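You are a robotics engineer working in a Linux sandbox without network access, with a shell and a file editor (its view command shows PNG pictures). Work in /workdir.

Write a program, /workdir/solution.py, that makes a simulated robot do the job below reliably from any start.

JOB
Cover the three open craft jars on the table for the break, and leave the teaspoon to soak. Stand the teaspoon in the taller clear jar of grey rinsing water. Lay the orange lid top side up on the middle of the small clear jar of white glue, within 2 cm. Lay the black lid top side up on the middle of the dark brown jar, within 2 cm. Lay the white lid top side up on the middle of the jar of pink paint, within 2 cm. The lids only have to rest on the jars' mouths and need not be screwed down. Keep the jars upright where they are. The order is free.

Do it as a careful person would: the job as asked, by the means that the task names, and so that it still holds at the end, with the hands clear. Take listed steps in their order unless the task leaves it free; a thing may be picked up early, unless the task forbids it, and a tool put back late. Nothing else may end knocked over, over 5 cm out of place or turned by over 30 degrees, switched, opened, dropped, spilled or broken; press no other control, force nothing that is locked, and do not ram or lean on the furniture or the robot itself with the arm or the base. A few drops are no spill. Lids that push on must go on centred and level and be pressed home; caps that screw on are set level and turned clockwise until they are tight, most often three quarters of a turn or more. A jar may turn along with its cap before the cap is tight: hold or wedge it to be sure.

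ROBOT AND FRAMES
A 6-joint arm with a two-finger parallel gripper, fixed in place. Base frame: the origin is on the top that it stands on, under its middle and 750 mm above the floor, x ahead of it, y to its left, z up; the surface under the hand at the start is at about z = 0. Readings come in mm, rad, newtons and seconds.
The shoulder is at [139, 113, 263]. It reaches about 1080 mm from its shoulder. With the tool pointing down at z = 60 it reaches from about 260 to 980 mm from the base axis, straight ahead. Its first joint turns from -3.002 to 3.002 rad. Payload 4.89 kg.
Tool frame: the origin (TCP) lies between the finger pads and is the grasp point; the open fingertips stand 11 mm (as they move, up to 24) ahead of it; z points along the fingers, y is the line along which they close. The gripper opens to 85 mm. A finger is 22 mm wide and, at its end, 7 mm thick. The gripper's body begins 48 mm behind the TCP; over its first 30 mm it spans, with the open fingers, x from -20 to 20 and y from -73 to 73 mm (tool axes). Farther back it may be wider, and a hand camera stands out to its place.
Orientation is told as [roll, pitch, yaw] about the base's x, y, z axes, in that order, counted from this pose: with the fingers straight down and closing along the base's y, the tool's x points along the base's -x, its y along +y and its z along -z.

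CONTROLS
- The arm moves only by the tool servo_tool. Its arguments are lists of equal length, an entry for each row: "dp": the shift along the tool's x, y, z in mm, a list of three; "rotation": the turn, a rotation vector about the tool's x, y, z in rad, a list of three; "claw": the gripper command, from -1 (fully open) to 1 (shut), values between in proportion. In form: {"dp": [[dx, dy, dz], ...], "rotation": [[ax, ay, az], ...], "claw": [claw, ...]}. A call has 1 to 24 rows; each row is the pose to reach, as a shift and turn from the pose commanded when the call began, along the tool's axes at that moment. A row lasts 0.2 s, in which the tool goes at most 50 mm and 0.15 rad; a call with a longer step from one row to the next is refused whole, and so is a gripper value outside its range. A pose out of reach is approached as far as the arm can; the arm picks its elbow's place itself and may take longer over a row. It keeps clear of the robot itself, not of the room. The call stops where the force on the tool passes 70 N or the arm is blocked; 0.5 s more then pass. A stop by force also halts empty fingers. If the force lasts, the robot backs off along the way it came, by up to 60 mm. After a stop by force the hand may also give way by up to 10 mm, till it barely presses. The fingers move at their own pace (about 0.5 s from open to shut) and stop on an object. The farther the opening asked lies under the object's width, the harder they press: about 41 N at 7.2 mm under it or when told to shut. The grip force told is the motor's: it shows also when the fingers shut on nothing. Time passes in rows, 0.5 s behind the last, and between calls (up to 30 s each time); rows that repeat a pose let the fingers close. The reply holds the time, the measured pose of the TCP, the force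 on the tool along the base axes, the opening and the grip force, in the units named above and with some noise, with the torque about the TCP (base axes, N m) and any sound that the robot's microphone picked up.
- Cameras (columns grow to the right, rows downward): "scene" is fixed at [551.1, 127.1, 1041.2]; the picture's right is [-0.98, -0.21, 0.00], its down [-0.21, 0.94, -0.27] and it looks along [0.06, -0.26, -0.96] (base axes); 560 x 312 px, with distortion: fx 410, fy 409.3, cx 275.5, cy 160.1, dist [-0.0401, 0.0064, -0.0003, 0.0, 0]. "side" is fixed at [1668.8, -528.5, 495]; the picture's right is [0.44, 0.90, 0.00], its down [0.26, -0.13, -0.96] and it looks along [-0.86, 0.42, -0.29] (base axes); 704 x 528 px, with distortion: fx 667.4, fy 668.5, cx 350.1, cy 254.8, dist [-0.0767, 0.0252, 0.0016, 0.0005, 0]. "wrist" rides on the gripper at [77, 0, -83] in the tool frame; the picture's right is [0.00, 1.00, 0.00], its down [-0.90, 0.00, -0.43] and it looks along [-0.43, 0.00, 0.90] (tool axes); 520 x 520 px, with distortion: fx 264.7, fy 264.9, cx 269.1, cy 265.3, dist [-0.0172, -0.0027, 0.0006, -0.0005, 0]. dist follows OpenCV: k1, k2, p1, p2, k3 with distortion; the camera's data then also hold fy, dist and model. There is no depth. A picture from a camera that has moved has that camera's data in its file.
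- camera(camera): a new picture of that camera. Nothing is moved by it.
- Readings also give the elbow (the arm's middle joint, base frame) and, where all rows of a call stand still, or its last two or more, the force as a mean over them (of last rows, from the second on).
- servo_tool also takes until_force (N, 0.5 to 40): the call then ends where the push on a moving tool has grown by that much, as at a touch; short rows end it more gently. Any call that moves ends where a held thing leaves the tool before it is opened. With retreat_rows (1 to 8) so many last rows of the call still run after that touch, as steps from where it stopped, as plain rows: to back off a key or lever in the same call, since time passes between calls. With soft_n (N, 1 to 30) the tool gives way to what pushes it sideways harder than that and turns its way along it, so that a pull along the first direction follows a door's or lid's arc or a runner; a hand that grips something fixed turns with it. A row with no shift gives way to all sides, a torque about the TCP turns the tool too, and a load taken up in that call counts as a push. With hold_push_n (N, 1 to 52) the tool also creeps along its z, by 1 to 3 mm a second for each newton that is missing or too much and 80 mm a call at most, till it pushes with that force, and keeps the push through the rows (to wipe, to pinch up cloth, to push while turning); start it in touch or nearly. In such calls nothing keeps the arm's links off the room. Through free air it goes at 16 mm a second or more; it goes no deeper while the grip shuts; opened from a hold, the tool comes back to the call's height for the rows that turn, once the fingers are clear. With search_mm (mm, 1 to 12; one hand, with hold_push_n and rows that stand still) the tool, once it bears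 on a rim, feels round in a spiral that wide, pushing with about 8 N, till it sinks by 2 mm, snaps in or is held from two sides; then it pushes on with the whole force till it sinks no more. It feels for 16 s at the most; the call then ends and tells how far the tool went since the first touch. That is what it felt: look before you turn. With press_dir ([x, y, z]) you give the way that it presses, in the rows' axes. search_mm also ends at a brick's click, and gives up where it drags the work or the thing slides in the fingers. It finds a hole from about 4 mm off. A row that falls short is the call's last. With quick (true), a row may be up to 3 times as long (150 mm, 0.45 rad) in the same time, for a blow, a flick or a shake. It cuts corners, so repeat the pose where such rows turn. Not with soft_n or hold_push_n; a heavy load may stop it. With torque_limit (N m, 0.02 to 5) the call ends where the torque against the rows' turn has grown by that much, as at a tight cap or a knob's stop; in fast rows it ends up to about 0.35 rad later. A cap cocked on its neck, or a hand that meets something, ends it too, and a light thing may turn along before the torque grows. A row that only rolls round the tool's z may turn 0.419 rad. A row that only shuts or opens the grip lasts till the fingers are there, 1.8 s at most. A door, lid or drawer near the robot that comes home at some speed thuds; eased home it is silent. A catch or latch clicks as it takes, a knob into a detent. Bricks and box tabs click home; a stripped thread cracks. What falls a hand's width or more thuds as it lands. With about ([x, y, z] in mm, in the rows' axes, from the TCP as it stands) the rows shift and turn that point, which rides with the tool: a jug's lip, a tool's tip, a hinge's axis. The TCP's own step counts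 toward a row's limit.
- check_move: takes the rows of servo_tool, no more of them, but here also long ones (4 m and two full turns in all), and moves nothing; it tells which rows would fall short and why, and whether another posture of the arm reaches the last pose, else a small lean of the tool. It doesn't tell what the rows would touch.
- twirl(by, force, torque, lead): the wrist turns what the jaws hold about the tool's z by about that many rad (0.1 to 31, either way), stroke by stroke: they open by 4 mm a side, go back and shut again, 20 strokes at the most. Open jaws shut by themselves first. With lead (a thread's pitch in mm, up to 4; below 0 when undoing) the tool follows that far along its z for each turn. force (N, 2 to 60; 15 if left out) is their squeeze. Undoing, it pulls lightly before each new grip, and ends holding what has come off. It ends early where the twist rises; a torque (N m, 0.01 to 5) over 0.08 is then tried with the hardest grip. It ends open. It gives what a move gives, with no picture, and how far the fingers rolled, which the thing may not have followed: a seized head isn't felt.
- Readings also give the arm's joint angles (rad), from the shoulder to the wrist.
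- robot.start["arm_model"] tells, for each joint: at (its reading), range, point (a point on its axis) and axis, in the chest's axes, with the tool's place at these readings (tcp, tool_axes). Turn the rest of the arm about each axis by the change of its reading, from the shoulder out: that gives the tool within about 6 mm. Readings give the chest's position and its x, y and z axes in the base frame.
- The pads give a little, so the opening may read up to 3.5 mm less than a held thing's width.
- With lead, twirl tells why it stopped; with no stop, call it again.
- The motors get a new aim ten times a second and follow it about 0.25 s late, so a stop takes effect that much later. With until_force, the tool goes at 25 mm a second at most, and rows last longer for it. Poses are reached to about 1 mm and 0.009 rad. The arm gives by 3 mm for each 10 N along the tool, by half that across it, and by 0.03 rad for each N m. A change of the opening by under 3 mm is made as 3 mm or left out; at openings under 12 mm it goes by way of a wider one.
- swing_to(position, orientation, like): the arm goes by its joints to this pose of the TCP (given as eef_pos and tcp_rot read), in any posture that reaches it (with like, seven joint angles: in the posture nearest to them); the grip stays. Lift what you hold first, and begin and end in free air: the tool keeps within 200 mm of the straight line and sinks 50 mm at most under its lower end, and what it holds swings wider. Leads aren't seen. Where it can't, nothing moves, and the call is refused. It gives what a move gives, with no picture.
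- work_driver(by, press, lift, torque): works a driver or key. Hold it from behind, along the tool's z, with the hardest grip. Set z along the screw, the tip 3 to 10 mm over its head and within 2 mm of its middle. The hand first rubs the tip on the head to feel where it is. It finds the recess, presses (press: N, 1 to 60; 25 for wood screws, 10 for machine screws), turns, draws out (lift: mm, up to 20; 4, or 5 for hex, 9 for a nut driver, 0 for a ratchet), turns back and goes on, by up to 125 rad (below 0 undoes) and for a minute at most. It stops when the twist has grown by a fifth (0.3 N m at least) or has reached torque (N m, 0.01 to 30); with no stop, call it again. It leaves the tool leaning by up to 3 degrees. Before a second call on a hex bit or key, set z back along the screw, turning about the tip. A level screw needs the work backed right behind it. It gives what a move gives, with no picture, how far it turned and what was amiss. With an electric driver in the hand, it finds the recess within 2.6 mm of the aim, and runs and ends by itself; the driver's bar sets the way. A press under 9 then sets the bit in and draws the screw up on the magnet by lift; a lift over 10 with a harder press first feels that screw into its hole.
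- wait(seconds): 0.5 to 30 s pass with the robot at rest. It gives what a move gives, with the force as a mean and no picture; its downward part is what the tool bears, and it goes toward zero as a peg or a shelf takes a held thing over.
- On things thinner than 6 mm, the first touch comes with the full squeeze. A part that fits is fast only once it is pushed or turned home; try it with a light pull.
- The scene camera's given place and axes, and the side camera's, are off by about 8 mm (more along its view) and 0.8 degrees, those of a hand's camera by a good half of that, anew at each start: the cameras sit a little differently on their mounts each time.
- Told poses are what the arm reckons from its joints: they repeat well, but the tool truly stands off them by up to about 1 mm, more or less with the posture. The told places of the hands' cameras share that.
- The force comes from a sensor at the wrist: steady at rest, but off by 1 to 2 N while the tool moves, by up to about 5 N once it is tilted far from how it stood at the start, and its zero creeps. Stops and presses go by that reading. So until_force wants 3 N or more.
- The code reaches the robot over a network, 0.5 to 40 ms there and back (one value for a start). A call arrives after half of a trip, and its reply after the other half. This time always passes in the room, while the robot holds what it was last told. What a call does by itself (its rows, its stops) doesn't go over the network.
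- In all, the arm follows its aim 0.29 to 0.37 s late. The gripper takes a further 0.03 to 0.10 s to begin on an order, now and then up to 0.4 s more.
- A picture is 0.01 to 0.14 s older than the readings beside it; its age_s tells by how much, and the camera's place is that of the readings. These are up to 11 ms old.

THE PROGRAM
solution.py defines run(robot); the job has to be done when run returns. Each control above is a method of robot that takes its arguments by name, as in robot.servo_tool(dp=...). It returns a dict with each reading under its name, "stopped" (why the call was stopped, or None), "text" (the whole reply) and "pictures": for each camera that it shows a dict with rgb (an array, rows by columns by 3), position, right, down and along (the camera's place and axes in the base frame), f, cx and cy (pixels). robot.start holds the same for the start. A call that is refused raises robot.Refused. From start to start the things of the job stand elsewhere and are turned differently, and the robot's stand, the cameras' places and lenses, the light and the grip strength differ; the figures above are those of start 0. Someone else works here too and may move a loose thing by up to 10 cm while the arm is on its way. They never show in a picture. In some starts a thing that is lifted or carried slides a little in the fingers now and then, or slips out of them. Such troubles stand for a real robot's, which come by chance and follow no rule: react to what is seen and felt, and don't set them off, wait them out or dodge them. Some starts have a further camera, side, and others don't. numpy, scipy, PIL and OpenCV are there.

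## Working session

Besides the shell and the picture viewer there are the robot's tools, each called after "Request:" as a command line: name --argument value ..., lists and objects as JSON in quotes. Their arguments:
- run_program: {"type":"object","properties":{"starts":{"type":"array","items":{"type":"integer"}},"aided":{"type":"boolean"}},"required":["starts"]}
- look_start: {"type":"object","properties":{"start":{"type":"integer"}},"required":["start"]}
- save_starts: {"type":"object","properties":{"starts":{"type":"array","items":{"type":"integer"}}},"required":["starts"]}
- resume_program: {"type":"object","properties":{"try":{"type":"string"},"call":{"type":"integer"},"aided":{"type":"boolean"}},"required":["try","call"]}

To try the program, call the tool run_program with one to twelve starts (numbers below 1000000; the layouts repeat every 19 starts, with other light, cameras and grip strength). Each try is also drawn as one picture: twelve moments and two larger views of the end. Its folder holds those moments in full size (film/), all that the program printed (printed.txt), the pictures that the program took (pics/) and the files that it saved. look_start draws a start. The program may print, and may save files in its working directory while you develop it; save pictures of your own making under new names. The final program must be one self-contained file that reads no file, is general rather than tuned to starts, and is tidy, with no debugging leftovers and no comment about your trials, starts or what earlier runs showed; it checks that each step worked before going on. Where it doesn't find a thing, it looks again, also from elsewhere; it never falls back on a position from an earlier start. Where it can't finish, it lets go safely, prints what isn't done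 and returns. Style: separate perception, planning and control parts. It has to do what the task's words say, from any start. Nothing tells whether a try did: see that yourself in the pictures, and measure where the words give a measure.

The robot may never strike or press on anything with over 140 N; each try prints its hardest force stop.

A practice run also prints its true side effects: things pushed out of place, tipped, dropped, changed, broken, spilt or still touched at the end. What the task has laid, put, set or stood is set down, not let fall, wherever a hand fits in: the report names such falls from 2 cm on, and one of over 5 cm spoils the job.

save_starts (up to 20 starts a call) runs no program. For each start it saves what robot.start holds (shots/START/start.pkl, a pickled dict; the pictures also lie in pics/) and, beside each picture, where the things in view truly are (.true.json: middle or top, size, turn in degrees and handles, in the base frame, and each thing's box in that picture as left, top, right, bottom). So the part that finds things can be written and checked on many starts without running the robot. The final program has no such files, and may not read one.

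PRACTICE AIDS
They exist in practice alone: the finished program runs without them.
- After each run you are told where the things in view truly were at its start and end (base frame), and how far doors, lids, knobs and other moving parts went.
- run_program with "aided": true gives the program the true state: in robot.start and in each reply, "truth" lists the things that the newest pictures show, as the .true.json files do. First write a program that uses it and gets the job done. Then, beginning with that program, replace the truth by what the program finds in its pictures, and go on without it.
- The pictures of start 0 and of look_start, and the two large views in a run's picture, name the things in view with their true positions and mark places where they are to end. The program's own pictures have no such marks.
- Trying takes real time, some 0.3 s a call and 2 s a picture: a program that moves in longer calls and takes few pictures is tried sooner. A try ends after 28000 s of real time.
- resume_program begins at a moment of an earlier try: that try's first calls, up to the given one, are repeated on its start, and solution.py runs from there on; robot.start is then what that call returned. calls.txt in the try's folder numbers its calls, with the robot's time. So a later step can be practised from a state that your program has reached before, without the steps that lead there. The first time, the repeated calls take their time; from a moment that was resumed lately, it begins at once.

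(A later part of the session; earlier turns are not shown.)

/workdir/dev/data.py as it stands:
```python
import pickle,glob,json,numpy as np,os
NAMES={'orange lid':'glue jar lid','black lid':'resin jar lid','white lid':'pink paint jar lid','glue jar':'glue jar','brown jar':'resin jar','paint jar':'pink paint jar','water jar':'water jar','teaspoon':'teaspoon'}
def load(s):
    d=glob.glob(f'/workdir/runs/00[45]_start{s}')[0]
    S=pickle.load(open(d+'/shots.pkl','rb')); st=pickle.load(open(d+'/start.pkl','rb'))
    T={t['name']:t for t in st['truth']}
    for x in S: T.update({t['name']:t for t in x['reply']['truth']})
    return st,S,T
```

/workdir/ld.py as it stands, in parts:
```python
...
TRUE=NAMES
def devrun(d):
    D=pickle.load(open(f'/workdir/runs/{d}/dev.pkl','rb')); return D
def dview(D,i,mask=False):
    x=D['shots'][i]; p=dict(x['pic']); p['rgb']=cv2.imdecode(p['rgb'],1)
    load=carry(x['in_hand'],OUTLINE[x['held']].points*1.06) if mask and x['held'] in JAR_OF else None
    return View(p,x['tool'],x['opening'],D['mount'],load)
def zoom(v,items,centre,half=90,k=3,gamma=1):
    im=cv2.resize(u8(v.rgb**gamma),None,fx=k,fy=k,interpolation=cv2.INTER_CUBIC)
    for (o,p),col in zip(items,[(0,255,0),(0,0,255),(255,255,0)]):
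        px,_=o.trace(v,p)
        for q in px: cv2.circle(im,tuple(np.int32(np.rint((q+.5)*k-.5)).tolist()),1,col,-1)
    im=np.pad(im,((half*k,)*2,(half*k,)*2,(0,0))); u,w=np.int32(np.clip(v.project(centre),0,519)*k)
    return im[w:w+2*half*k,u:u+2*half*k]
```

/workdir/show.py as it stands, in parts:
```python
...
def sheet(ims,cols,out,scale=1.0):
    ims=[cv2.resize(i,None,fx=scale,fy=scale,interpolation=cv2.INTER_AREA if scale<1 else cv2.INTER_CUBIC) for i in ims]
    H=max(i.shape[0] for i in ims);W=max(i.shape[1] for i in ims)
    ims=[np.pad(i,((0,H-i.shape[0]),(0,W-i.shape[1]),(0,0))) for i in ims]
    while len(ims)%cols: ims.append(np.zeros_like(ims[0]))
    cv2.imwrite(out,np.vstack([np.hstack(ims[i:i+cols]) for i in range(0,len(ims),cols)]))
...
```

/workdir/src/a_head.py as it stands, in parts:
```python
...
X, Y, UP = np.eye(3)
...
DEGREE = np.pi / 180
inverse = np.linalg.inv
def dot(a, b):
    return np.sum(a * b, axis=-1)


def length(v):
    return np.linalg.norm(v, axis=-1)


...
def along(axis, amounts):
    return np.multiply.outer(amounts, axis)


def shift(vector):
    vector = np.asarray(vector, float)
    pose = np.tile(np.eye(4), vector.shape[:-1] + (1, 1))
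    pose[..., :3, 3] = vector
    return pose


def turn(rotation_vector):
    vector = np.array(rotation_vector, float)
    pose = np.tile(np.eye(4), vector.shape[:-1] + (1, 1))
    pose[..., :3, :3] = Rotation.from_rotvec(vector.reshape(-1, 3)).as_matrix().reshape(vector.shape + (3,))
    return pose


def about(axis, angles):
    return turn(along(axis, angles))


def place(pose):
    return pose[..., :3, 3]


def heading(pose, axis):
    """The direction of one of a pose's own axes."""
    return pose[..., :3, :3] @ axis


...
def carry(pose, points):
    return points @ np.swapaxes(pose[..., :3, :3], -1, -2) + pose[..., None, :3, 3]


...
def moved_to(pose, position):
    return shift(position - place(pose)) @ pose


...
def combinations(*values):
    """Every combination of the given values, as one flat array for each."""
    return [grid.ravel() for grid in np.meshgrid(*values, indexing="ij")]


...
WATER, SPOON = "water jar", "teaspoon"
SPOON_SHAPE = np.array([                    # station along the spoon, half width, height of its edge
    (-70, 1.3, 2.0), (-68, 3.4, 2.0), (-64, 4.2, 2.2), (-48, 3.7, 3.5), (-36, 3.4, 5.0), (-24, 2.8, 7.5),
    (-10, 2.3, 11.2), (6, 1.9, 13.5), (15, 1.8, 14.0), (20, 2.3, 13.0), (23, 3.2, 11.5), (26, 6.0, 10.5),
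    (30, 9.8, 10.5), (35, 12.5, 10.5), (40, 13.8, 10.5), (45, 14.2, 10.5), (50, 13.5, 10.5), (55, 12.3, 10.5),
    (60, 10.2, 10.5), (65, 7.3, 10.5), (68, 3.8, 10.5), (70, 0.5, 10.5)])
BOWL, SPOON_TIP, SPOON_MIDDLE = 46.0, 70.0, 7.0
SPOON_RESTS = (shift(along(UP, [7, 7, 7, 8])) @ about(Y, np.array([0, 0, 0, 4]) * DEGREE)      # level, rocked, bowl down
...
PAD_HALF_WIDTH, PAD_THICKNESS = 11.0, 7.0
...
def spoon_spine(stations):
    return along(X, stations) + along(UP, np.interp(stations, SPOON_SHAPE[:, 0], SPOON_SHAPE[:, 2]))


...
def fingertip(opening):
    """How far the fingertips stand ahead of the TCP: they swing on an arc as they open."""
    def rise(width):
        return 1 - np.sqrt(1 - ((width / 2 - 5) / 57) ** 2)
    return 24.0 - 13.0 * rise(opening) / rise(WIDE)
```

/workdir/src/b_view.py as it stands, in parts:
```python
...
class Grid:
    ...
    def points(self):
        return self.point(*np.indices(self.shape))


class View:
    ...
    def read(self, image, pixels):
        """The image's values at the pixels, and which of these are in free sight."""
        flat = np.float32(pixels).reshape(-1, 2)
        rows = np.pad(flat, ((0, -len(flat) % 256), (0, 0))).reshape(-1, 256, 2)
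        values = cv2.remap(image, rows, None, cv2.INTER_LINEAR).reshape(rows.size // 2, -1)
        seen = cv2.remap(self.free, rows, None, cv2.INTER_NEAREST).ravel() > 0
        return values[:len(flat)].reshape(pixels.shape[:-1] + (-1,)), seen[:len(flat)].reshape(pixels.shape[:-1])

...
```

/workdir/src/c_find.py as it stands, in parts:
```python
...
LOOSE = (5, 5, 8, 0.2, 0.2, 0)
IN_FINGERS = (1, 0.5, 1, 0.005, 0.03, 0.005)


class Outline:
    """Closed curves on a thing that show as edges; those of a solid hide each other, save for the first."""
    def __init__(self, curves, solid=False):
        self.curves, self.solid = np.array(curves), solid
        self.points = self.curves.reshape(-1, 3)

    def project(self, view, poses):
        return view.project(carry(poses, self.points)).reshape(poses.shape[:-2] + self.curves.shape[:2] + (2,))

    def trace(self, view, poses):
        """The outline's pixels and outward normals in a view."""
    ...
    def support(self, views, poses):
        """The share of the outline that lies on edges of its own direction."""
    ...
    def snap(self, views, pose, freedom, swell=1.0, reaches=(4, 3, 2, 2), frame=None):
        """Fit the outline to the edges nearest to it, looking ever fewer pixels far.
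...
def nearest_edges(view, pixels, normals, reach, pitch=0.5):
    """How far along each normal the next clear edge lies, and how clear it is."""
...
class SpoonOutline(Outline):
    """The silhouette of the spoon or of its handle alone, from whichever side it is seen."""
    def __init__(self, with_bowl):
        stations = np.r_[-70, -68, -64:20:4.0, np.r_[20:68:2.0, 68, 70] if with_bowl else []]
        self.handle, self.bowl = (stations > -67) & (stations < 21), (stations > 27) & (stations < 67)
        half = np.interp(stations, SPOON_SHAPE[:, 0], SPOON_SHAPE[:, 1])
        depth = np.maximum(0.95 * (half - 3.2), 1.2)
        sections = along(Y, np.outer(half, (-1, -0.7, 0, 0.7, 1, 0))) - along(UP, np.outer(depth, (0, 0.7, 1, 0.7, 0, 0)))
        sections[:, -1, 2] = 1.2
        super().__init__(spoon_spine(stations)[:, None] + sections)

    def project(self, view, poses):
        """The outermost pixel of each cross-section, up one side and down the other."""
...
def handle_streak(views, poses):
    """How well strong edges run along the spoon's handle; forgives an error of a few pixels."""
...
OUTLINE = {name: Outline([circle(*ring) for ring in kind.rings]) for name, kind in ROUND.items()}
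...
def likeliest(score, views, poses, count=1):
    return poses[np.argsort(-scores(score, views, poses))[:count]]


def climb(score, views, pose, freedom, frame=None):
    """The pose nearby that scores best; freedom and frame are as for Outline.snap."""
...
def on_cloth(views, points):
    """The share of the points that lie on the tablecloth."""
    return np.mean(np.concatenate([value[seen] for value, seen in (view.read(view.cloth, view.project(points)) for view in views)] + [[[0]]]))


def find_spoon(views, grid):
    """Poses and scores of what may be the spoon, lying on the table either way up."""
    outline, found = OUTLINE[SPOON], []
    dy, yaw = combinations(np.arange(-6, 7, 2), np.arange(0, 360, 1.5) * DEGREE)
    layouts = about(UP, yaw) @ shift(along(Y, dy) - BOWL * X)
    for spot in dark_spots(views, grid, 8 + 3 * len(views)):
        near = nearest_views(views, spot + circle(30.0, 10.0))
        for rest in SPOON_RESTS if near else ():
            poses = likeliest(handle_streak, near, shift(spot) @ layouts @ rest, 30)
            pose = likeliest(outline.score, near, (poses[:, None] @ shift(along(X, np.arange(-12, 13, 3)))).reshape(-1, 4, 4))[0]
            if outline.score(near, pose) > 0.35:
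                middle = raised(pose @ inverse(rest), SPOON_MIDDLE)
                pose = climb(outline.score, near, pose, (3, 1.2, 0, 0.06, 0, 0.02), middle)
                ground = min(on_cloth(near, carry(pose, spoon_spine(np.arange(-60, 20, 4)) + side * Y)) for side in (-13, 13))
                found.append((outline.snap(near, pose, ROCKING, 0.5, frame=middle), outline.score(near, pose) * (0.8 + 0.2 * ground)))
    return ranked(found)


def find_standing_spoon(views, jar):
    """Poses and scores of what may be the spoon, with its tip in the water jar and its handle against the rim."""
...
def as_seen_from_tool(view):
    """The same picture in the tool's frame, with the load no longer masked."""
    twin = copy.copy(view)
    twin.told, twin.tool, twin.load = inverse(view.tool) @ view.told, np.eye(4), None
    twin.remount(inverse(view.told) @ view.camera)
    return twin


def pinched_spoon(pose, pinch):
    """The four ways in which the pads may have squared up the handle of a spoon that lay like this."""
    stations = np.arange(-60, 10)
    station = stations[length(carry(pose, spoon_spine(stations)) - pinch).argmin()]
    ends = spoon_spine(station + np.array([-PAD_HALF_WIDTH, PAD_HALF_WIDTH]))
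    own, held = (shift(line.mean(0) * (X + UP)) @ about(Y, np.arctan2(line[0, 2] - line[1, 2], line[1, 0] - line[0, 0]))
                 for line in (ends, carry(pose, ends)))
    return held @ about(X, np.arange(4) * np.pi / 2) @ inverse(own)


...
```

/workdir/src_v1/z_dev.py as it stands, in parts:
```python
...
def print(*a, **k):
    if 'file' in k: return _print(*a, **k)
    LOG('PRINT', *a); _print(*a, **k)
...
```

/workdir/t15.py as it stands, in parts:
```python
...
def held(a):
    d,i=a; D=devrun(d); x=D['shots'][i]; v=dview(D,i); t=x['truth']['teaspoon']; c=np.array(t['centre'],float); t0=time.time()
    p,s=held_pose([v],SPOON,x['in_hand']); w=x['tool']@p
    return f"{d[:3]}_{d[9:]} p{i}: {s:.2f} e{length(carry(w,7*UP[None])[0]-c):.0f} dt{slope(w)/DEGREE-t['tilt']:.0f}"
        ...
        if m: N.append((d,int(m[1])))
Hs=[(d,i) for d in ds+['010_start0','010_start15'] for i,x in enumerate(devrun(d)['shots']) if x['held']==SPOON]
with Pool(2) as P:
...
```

View /workdir/view/s.png

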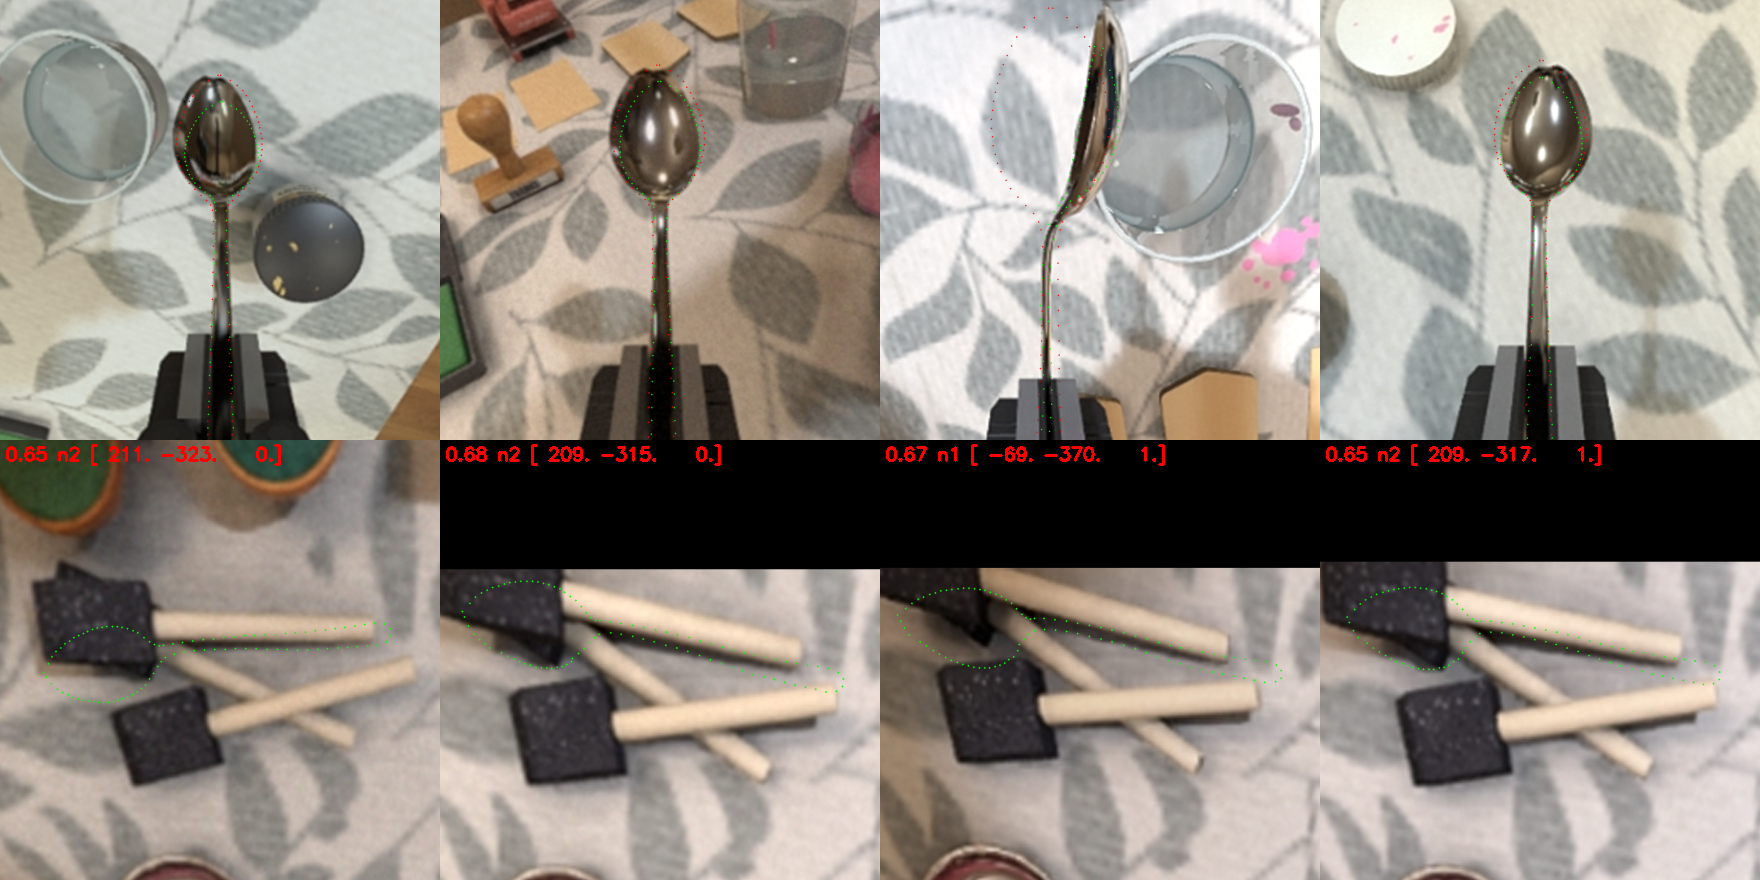

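```bash
cd /workdir && cat > t11.py <<'EOF'
exec(open('ld.py').read())
np.set_printoptions(precision=0)
for d in sorted(glob.glob('runs/00[789]*'))+sorted(glob.glob('runs/010*')):
    D=devrun(d[5:]); prev=None; first=None; out=[]
    for i,x in enumerate(D['shots']):
        if not x['held'] or 'CLOSE' in x: prev=None; continue
        t=x['truth'][TRUE[x['held']]] if x['held']!=SPOON else x['truth']['teaspoon']
        c=carry(inverse(x['tool']),np.array([t['centre']],float))[0]
        if prev!=x['held']: first=carry(x['in_hand'],7*UP[None])[0]
        if length(c-first)>3.5: out.append(f"p{i} {x['held'][:5]} {c-first}")
        prev=x['held']
    print(d[5:],'; '.join(out))
EOF
python3 t11.py
```

```text
007_start0 
007_start2 
007_start3 p22 black [ 1.  0. -7.]; p23 black [ 1.  0. -7.]; p24 black [ 1.  1. -7.]
008_start0 
008_start1 
009_start11 p68 teasp [-0.  3. -4.]; p69 teasp [-1.  3. -4.]; p70 teasp [-0.  3. -4.]; p71 teasp [ 0.  3. -4.]
009_start15 
009_start3 
009_start4 p47 teasp [ 1.  3. -3.]
009_start5 p70 teasp [ 1.  3. -2.]; p71 teasp [ 1.  2. -2.]; p72 teasp [ 2.  3. -1.]
009_start6 
009_start7 
009_start8 
010_start0 p19 teasp [-1. -4. -3.]; p20 teasp [ 0. -4. -3.]
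010_start15 p43 teasp [-1.  4. -4.]; p44 teasp [-2.  4. -4.]
010_start5 
010_start6 
```

```bash
cd /workdir && python3 - <<'EOF'
p='/workdir/src/c_find.py'; s=open(p).read()
s=s.replace('''                ground = min(on_cloth(near, carry(pose, spoon_spine(np.arange(-60, 20, 4)) + side * Y)) for side in (-13, 13))
''','''                ground = min(on_cloth(near, carry(pose, spoon_spine(np.arange(*part)) + side * aside * Y))
                             for part, aside in (((-60, 20, 4), 13), ((30, 66, 2), 21)) for side in (1, -1))
''')
a=s.index('def pinched_spoon'); b=s.index('# ---',a)
s=s[:a]+'''def pinched_spoon(pose, pinch, opening):
    """How the pads may have squared up a spoon that lay like this: by the edges of its handle, or rolled onto its faces."""
    stations = np.arange(-60, 10)
    station = stations[length(carry(pose, spoon_spine(stations)) - pinch).argmin()]
    ends = spoon_spine(station + np.array([-PAD_HALF_WIDTH, PAD_HALF_WIDTH]))
    own, held = (shift(line.mean(0) * (X + UP)) @ about(Y, np.arctan2(line[0, 2] - line[1, 2], line[1, 0] - line[0, 0]))
                 for line in (ends, carry(pose, ends)))
    rolls = np.array([90, -90] if opening < 4.5 else [0] if pose[1, 1] > 0 else [180]) * DEGREE
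    return held @ about(X, rolls) @ inverse(own)


def held_pose(views, name, expected):
    """Where a thing sits in the fingers, in the tool's frame, and how well it is seen there.

    Between the flat pads it can do little but slide in their plane and turn about the line along which they close.
    """
    def score(views, poses):
        moves = (carry(poses, marks) - carry(expected, marks)) * (X + UP)
        return outline.score(views, poses) - stiffness * length(moves).mean(-1)

    views, outline = [as_seen_from_tool(view) for view in views], OUTLINE[name]
    pinch = shift(UP * (fingertip(views[0].opening) - 6))
    if name == SPOON:
        starts, marks = pinched_spoon(expected, place(pinch), views[0].opening), spoon_spine(SPOON_SHAPE[:, 0])
        freedom, stiffness = (1, 0.5, 1, 0.02, 0.02, 0.02), 0.014
    else:
        starts, marks, freedom, stiffness = expected[None], outline.points[::8], (1, 0.5, 1, 0.005, 0.03, 0.005), 0.003
    dx, dz, pitch = combinations(np.arange(-15, 16, 3), np.arange(-12, 13, 3), np.arange(-30, 31, 3) * DEGREE)
    slides = shift(along(X, dx) + along(UP, dz)) @ pinch @ about(Y, pitch) @ inverse(pinch)
    poses = [*starts, *likeliest(score, views, (slides[:, None] @ starts).reshape(-1, 4, 4), 3)]
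    pose = likeliest(score, views, np.array([climb(score, views, pose, freedom, shift(place(pose))) for pose in poses]))[0]
    pose = outline.snap(views, pose, freedom, swell=0.2, reaches=(3, 2, 2), frame=shift(place(pose)))
    return pose, outline.score(views, pose)


'''+s[b:]
s=s.replace("IN_FINGERS = (1, 0.5, 1, 0.005, 0.03, 0.005)\n","")
open(p,'w').write(s)
s=open('/workdir/t15.py').read()
s=s.replace("p,s=held_pose([v],SPOON,x['in_hand'])","j=i\n    while D['shots'][j-1]['held']==SPOON: j-=1\n    p,s=held_pose([v],SPOON,D['shots'][j]['in_hand'])").replace("if x['held']==SPOON]","if x['held']==SPOON and x['truth']['teaspoon']['centre'][2]>75]")
open('/workdir/t15.py','w').write(s)
EOF
time OMP_NUM_THREADS=1 python3 t15.py sh
```

```text
0: 0.78/0.58 6s | 1: 0.69/0.53 6s | 11: 0.84/0.48 4s | 15: 0.75/0.53 5s | 3: 0.73/0.52 7s | 4: 0.74/0.53 7s | 5: 0.71/0.57 6s | 6: 0.78/0.56 5s | 7: 0.77/0.51 6s | 8: 0.75/0.54 6s
008_0 p41: 0.88 e1 dt1 | 008_0 p42: 0.84 e1 dt1 | 008_0 p43: 0.80 e3 dt-0 | 008_1 p41: 0.83 e1 dt-2 | 008_1 p42: 0.75 e1 dt-1 | 008_1 p43: 0.69 e3 dt-3 | 009_11 p68: 0.89 e13 dt2 | 009_11 p69: 0.92 e15 dt6 | 009_11 p70: 0.73 e10 dt0 | 009_15 p41: 0.81 e2 dt0 | 009_15 p42: 0.80 e1 dt-1 | 009_15 p43: 0.77 e1 dt-1 | 009_3 p76: 0.85 e2 dt-2 | 009_3 p77: 0.85 e3 dt-5 | 009_3 p78: 0.77 e3 dt-2 | 009_4 p44: 0.80 e3 dt-1 | 009_4 p45: 0.77 e3 dt1 | 009_4 p46: 0.83 e2 dt1 | 009_5 p70: 0.80 e4 dt8 | 009_5 p71: 0.81 e6 dt7 | 009_5 p72: 0.73 e7 dt-0 | 009_6 p42: 0.90 e1 dt-0 | 009_6 p43: 0.91 e2 dt-0 | 009_6 p44: 0.76 e2 dt1 | 009_7 p41: 0.87 e2 dt-2 | 009_7 p42: 0.91 e1 dt-1 | 009_7 p43: 0.85 e1 dt-1 | 009_8 p41: 0.74 e1 dt1 | 009_8 p42: 0.86 e1 dt0 | 009_8 p43: 0.84 e2 dt-0 | 010_0 p14: 0.88 e1 dt-1 | 010_0 p15: 0.87 e3 dt1 | 010_0 p19: 0.87 e13 dt-3 | 010_0 p20: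 0.86 e11 dt-4 | 010_0 p24: 0.76 e3 dt-171 | 010_0 p25: 0.82 e5 dt-125 | 010_0 p33: 0.79 e1 dt-6 | 010_0 p34: 0.88 e2 dt-0 | 010_0 p38: 0.85 e3 dt-13 | 010_0 p39: 0.83 e2 dt-7 | 010_0 p43: 0.90 e1 dt1 | 010_0 p44: 0.86 e1 dt-0 | 010_15 p18: 0.48 e2 dt-0 | 010_15 p19: 0.37 e1 dt-0 | 010_15 p23: 0.82 e2 dt-4 | 010_15 p24: 0.64 e2 dt-5 | 010_15 p28: 0.75 e0 dt-6 | 010_15 p33: 0.82 e2 dt-8 | 010_15 p38: 0.87 e2 dt-9 | 010_15 p39: 0.76 e2 dt-8 | 010_15 p43: 0.75 e11 dt2 | 010_15 p44: 0.74 e16 dt4
real	0m40.352s
user	1m7.288s
sys	0m1.255s
```

```bash
cd /workdir && cat > t11.py <<'EOF'
exec(open('ld.py').read())
ims=[]; o=OUTLINE[SPOON]
for d,i in (('009_start11',69),('010_start0',19),('010_start15',44),('009_start5',71)):
    D=devrun(d); x=D['shots'][i]; v=dview(D,i); t=x['truth']['teaspoon']; c=np.array(t['centre'],float); j=i
    while D['shots'][j-1]['held']==SPOON: j-=1
    e=D['shots'][j]['in_hand']; p,s=held_pose([v],SPOON,e); ct=carry(inverse(x['tool']),c[None])[0]
    st=pinched_spoon(e,UP*(fingertip(3)-6),3); st=st[np.argmax(heading(st,UP)@heading(p,UP))]
    tv=as_seen_from_tool(v); q=shift((ct-carry(st,7*UP[None])[0])*(X+UP))@st; q=climb(o.score,[tv],q,(.3,.5,.3,.02,.05,.02),q@shift(7*UP)@moved_to(inverse(q),0*X))
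    print(d,i,ct,carry(st,7*UP[None])[0],carry(p,7*UP[None])[0],carry(q,7*UP[None])[0],o.score([tv],q),s, heading(st,X),heading(p,X),heading(q,X))
    im=zoom(v,[(o,x['tool']@q)],carry(x['tool']@q,20*X[None])[0],125,4)[:,330:-330]; ims.append(im)
sheet(ims,4,'view/s.png',1)
EOF
python3 t11.py
```

```text
009_start11 69 [27.24  3.07 24.94] [28.11  5.71 22.76] [27.3   4.89 40.27] [27.23  4.58 25.36] 0.35229801052355114 0.9182048030069444 [0.98 0.2  0.06] [0.89 0.18 0.41] [ 0.98  0.19 -0.  ]
010_start0 19 [24.25 -4.37 31.26] [25.8  -5.87 28.43] [27.13 -5.21 43.4 ] [24.22 -4.4  31.38] 0.7876716132914866 0.8672741193209083 [ 0.96 -0.21  0.17] [ 0.9  -0.19  0.38] [ 0.9  -0.17  0.4 ]
010_start15 44 [18.57  3.4  16.63] [18.59  6.33 14.32] [24.27  5.18 30.94] [18.18  5.29 16.46] 0.3064381606073115 0.7445661876187823 [ 0.94  0.23 -0.23] [0.98 0.21 0.06] [ 0.97  0.22 -0.07]
009_start5 71 [17.33  2.46 43.18] [18.53  6.01 39.96] [22.04  5.63 44.23] [17.68  5.31 43.24] 0.7200538685148955 0.8078160747635825 [0.88 0.22 0.42] [0.68 0.15 0.72] [0.86 0.15 0.49]
```

View /workdir/view/s.png

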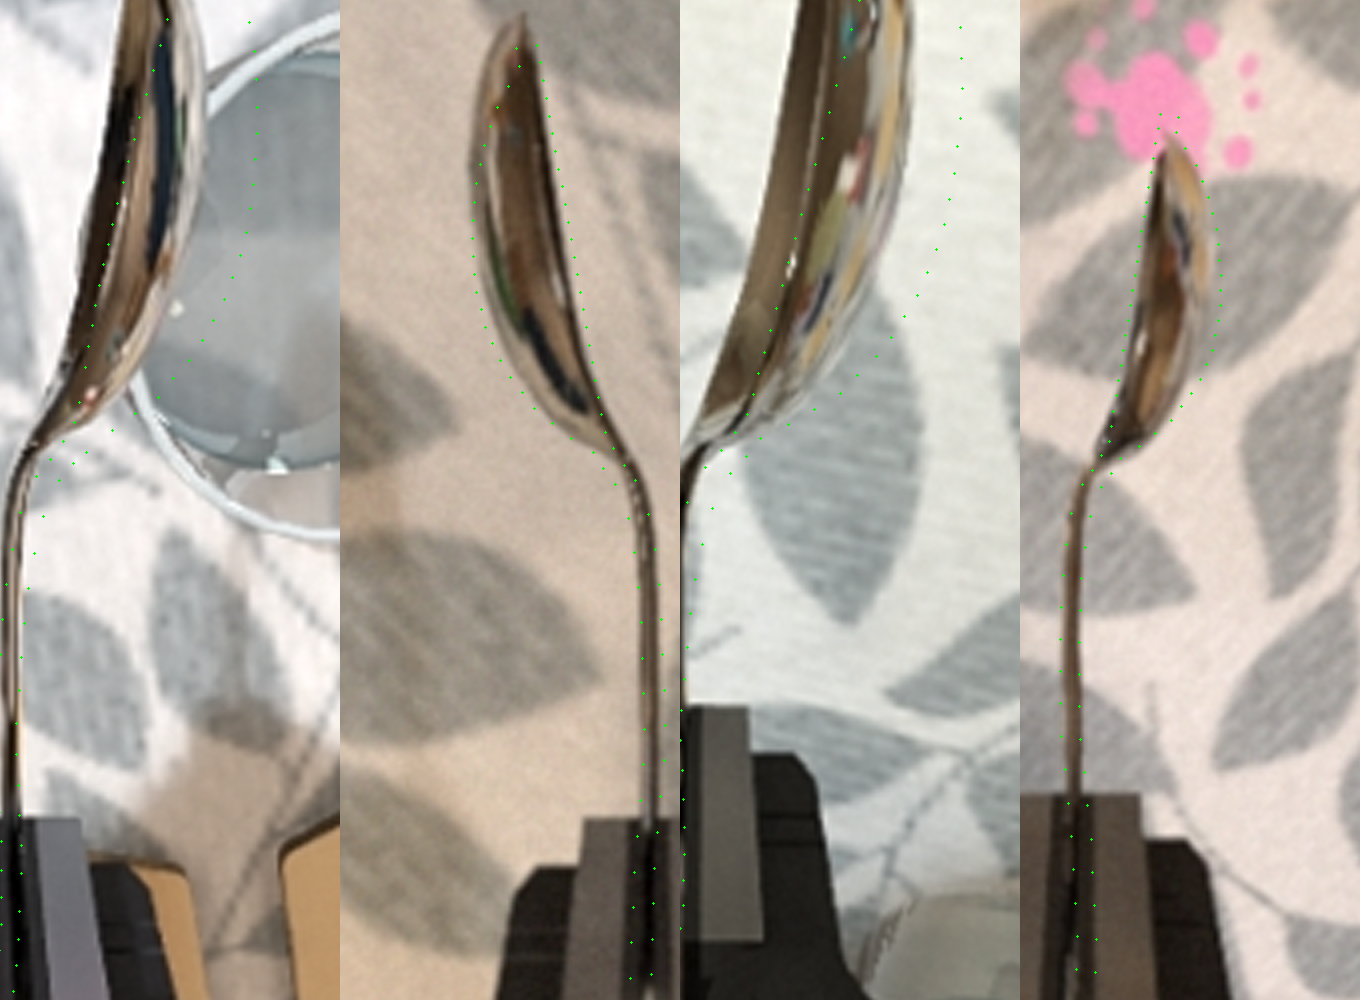

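```bash
cd /workdir && cat > t16.py <<'EOF'
exec(open('ld.py').read())
data=[]
for d,ii in (('009_start11',(68,69)),('010_start0',(19,20)),('010_start15',(43,44)),('009_start5',(70,71))):
  D=devrun(d)
  for i in ii:
    x=D['shots'][i]; v=dview(D,i); c=np.array(x['truth']['teaspoon']['centre'],float); j=i
    while D['shots'][j-1]['held']==SPOON: j-=1
    p,s=held_pose([v],SPOON,D['shots'][j]['in_hand']); data.append([as_seen_from_tool(v),p,carry(inverse(x['tool']),c[None])[0]])
K=np.array([-70,-48,-36,-24,-10,6,15,20,23,26,30,45,70.]); h0=np.array([1.5,3.5,5.3,7.5,10.3,12.6,12.6,11.3,10,9,8.5,8.5,8.5])
base=SPOON_SHAPE.copy()
def model(q):
    SPOON_SHAPE[:,2]=np.interp(base[:,0],K,h0+q[:13]); o=SpoonOutline(True); st=o.curves[:,0,0]; half=np.interp(st,base[:,0],base[:,1])
    depth=np.maximum((.77+q[13]*.1)*(half-3.2),1.0)
    sec=along(Y,np.outer(half,(-1,-.7,0,.7,1,0)))-along(UP,np.outer(depth,(0,.7,1,.7,0,0))); sec[:,-1,2]=np.where(st<25,1.0,0)
    Outline.__init__(o,spoon_spine(st)[:,None]+sec); return o
def poses(q): 
    return [shift(w[:3])@p@shift(7*UP)@turn(w[3:]/50)@shift(-7*UP) for (v,p,c),w in zip(data,q[14:].reshape(-1,6))]
q=np.zeros(14+6*len(data))
for reach,wt in ((5,.1),(4,.3),(4,.6),(3,1),(3,2),(2,3),(2,3)):
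    o=model(q); tg=[]
    for (v,_,c),p in zip(data,poses(q)):
        px,n=o.trace(v,p); g,w=nearest_edges(v,px,n,reach); tg.append((px+n*g[:,None],n,np.sqrt(w)))
    def res(q):
        o=model(q); r=[q[:14]*.7,np.diff(q[:13],2),[20*(h0[11]+q[11]-(.77+q[13]*.1)*11),20*(h0[5]+q[5]+1-13.9),10*q[0]]]
        for (v,_,c),p,(t,n,w) in zip(data,poses(q),tg):
            r+=[dot(o.project(v,p)[0]-t,n)*w,(carry(p,7*UP[None])[0]-c)*wt*(1,.2,1),[heading(p,Y)[1]*30]]
        return np.concatenate(r)
    q=optimize.least_squares(res,q,loss='soft_l1',max_nfev=8).x
print(dict(zip(K.tolist(),(h0+q[:13]).round(1).tolist())),.77+q[13]*.1); o=model(q)
for (v,_,c),p in zip(data,poses(q)): print(carry(p,7*UP[None])[0]-c,heading(p,X),round(float(o.score([v],p)),2))
EOF
python3 t16.py
```

```text
{-70.0: 1.5, -48.0: 3.7, -36.0: 5.6, -24.0: 7.9, -10.0: 10.4, 6.0: 12.9, 15.0: 13.7, 20.0: 13.2, 23.0: 12.0, 26.0: 11.9, 30.0: 10.4, 45.0: 9.4, 70.0: 6.5} 0.8572877913310666
[0.36 0.94 0.05] [0.94 0.13 0.33] 0.8
[1.49 0.63 0.14] [0.85 0.15 0.5 ] 0.83
[1.28 0.3  0.1 ] [ 0.91 -0.16  0.39] 0.79
[ 1.62 -0.55  0.13] [ 0.85 -0.16  0.49] 0.73
[0.36 1.41 0.08] [ 0.99  0.15 -0.03] 0.63
[3.41 1.03 0.06] [0.98 0.16 0.13] 0.61
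[-0.43  2.11 -0.07] [0.87 0.12 0.48] 0.81
[-0.22  2.61 -0.1 ] [0.77 0.09 0.63] 0.77
```

```bash
cd /workdir && python3 - <<'EOF'
p='/workdir/src/a_head.py'; s=open(p).read()
a=s.index('    (-70, 1.3, 2.0)'); b=s.index('BOWL, SPOON_TIP')
s=s[:a]+'''    (-70, 1.3, 1.5), (-68, 3.4, 1.6), (-64, 4.2, 2.0), (-48, 3.7, 3.7), (-36, 3.4, 5.6), (-24, 2.8, 7.8),
    (-10, 2.3, 10.3), (6, 1.9, 12.7), (15, 1.8, 13.3), (20, 2.3, 12.7), (23, 3.2, 11.7), (26, 6.0, 11.0),
    (30, 9.8, 10.2), (35, 12.5, 9.8), (40, 13.8, 9.5), (45, 14.2, 9.2), (50, 13.5, 8.8), (55, 12.3, 8.3),
    (60, 10.2, 7.9), (65, 7.3, 7.4), (68, 3.8, 7.1), (70, 0.5, 7.0)])
'''+s[b:]
open(p,'w').write(s)
p='/workdir/src/c_find.py'; s=open(p).read()
s=s.replace("np.maximum(0.95 * (half - 3.2), 1.2)","np.maximum(0.83 * (half - 3.2), 1.0)").replace("sections[:, -1, 2] = 1.2","sections[stations < 25, -1, 2] = 1.0")
open(p,'w').write(s)
EOF
OMP_NUM_THREADS=1 python3 t15.py sjh; OMP_NUM_THREADS=1 python3 t13.py
```

```text
0: 0.78/0.57 6s | 1: 0.69/0.57 6s | 11: 0.84/0.47 4s | 15: 0.76/0.55 5s | 3: 0.73/0.55 7s | 4: 0.73/0.53 7s | 5: 0.71/0.55 5s | 6: 0.77/0.56 5s | 7: 0.79/0.50 6s | 8: 0.75/0.54 6s
008_0 p46 z59: 0.93 e3 0s | 008_1 p46 z59: 0.85 e4 0s | 009_11 p73 z69: 0.64 e2 0s | 009_15 p46 z63: 0.94 e5 0s | 009_3 p81 z59: 0.96 e1 0s | 009_4 p49 z61: 0.73 e1 0s | 009_6 p47 z66: 0.82 e4 0s | 009_7 p46 z59: 0.96 e2 0s | 009_8 p46 z59: 0.94 e4 0s | 009_5 p75 z62: - 0s
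NEG 008_0 p42 z161: 0.55 e103 0s | 008_1 p42 z162: 0.55 e117 0s | 009_11 p69 z136: 0.52 e72 0s | 009_15 p42 z161: 0.43 e138 0s | 009_3 p77 z162: 0.63 e139 0s | 009_4 p45 z161: 0.51 e114 0s | 009_5 p71 z159: 0.55 e113 0s | 009_6 p43 z162: 0.58 e109 0s | 009_7 p42 z161: 0.53 e137 0s | 009_8 p42 z161: 0.57 e133 0s
008_0 p41: 0.87 e2 dt-1 | 008_0 p42: 0.78 e1 dt-1 | 008_0 p43: 0.82 e2 dt-2 | 008_1 p41: 0.81 e1 dt-3 | 008_1 p42: 0.73 e1 dt-3 | 008_1 p43: 0.63 e1 dt-2 | 009_11 p68: 0.87 e12 dt4 | 009_11 p69: 0.86 e11 dt4 | 009_11 p70: 0.67 e10 dt2 | 009_15 p41: 0.82 e1 dt-3 | 009_15 p42: 0.78 e1 dt-2 | 009_15 p43: 0.75 e2 dt-2 | 009_3 p76: 0.83 e3 dt-3 | 009_3 p77: 0.83 e4 dt-5 | 009_3 p78: 0.78 e3 dt-1 | 009_4 p44: 0.79 e2 dt-2 | 009_4 p45: 0.77 e2 dt-3 | 009_4 p46: 0.82 e2 dt-3 | 009_5 p70: 0.79 e5 dt6 | 009_5 p71: 0.77 e4 dt4 | 009_5 p72: 0.73 e6 dt-2 | 009_6 p42: 0.86 e1 dt-2 | 009_6 p43: 0.91 e2 dt-2 | 009_6 p44: 0.77 e2 dt-2 | 009_7 p41: 0.89 e1 dt-3 | 009_7 p42: 0.90 e2 dt-3 | 009_7 p43: 0.81 e1 dt-3 | 009_8 p41: 0.73 e1 dt-1 | 009_8 p42: 0.86 e1 dt-1 | 009_8 p43: 0.83 e1 dt-2 | 010_0 p14: 0.88 e1 dt-1 | 010_0 p15: 0.85 e2 dt-1 | 010_0 p19: 0.85 e9 dt-3 | 010_0 p20: 0.81 e7 dt-6 | 010_0 p24: 0.75 e3 dt-174 | 010_0 p25: 0.82 e5 dt-128 | 010_0 p33: 0.77 e1 dt-8 | 010_0 p34: 0.87 e1 dt-2 | 010_0 p38: 0.84 e4 dt-10 | 010_0 p39: 0.82 e2 dt-6 | 010_0 p43: 0.89 e0 dt2 | 010_0 p44: 0.85 e2 dt-0 | 010_15 p18: 0.48 e3 dt-0 | 010_15 p19: 0.37 e1 dt-0 | 010_15 p23: 0.80 e3 dt-4 | 010_15 p24: 0.66 e2 dt-6 | 010_15 p28: 0.74 e1 dt-7 | 010_15 p33: 0.81 e2 dt-9 | 010_15 p38: 0.87 e2 dt-8 | 010_15 p39: 0.76 e2 dt-8 | 010_15 p43: 0.70 e4 dt5 | 010_15 p44: 0.68 e7 dt3
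true [0.68 0.68 0.69 0.7  0.71 0.71 0.72 0.72 0.73 0.74 0.74 0.74] err [2.4 2.6 2.7 2.7 2.8 2.8 3.  3.4] flipped [('010_start0', 22), ('010_start0', 27)]
```

```bash
cd /workdir && python3 - <<'EOF'
p='/workdir/src/a_head.py'; s=open(p).read()
a=s.index('    (-70, 1.3, 1.5)'); b=s.index('BOWL, SPOON_TIP')
s=s[:a]+'''    (-70, 1.3, 1.8), (-68, 3.4, 1.8), (-64, 4.2, 2.1), (-48, 3.7, 3.6), (-36, 3.4, 5.3), (-24, 2.8, 7.7),
    (-10, 2.3, 10.6), (6, 1.9, 13.0), (15, 1.8, 13.5), (20, 2.3, 12.8), (23, 3.2, 11.6), (26, 6.0, 10.8),
    (30, 9.8, 10.4), (35, 12.5, 10.2), (40, 13.8, 10.0), (45, 14.2, 9.9), (50, 13.5, 9.8), (55, 12.3, 9.6),
    (60, 10.2, 9.5), (65, 7.3, 9.3), (68, 3.8, 9.2), (70, 0.5, 9.2)])
'''+s[b:]
open(p,'w').write(s)
EOF
cat > t11.py <<'EOF'
exec(open('ld.py').read())
ims=[]
for d,i in (('009_start11',73),('009_start4',49),('009_start3',77),('009_start6',43)):
    D=devrun(d); vs=[dview(D,i-1),dview(D,i)]; J=D['shots'][i]['things'][WATER]; f=find_standing_spoon(vs,J); print([round(float(s),2) for p,s in f[:4]],OUTLINE[SPOON].score(vs,f[0][0]),HANDLE.support(vs,f[0][0]),handle_streak(vs,f[0][0]))
    for v in vs: ims.append(cv2.resize(zoom(v,[(HANDLE,f[0][0])],place(J)+70*UP,120,3),(440,440),interpolation=cv2.INTER_AREA))
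sheet(ims,4,'view/s.png',1)
EOF
python3 t11.py
```

```text
[0.65, 0.65, 0.59, 0.58] 0.4052002758119344 0.6226580027172999 0.44045647426559553
[0.74, 0.74, 0.73, 0.7] 0.3064096869148343 0.663178397983886 0.5249179622355282
[0.61, 0.61, 0.6, 0.6] 0.12264280195392893 0.5172784810842068 0.3924246339802146
[0.56, 0.56, 0.55, 0.55] 0.13786464654390174 0.43165321113750177 0.33601241954262184
```

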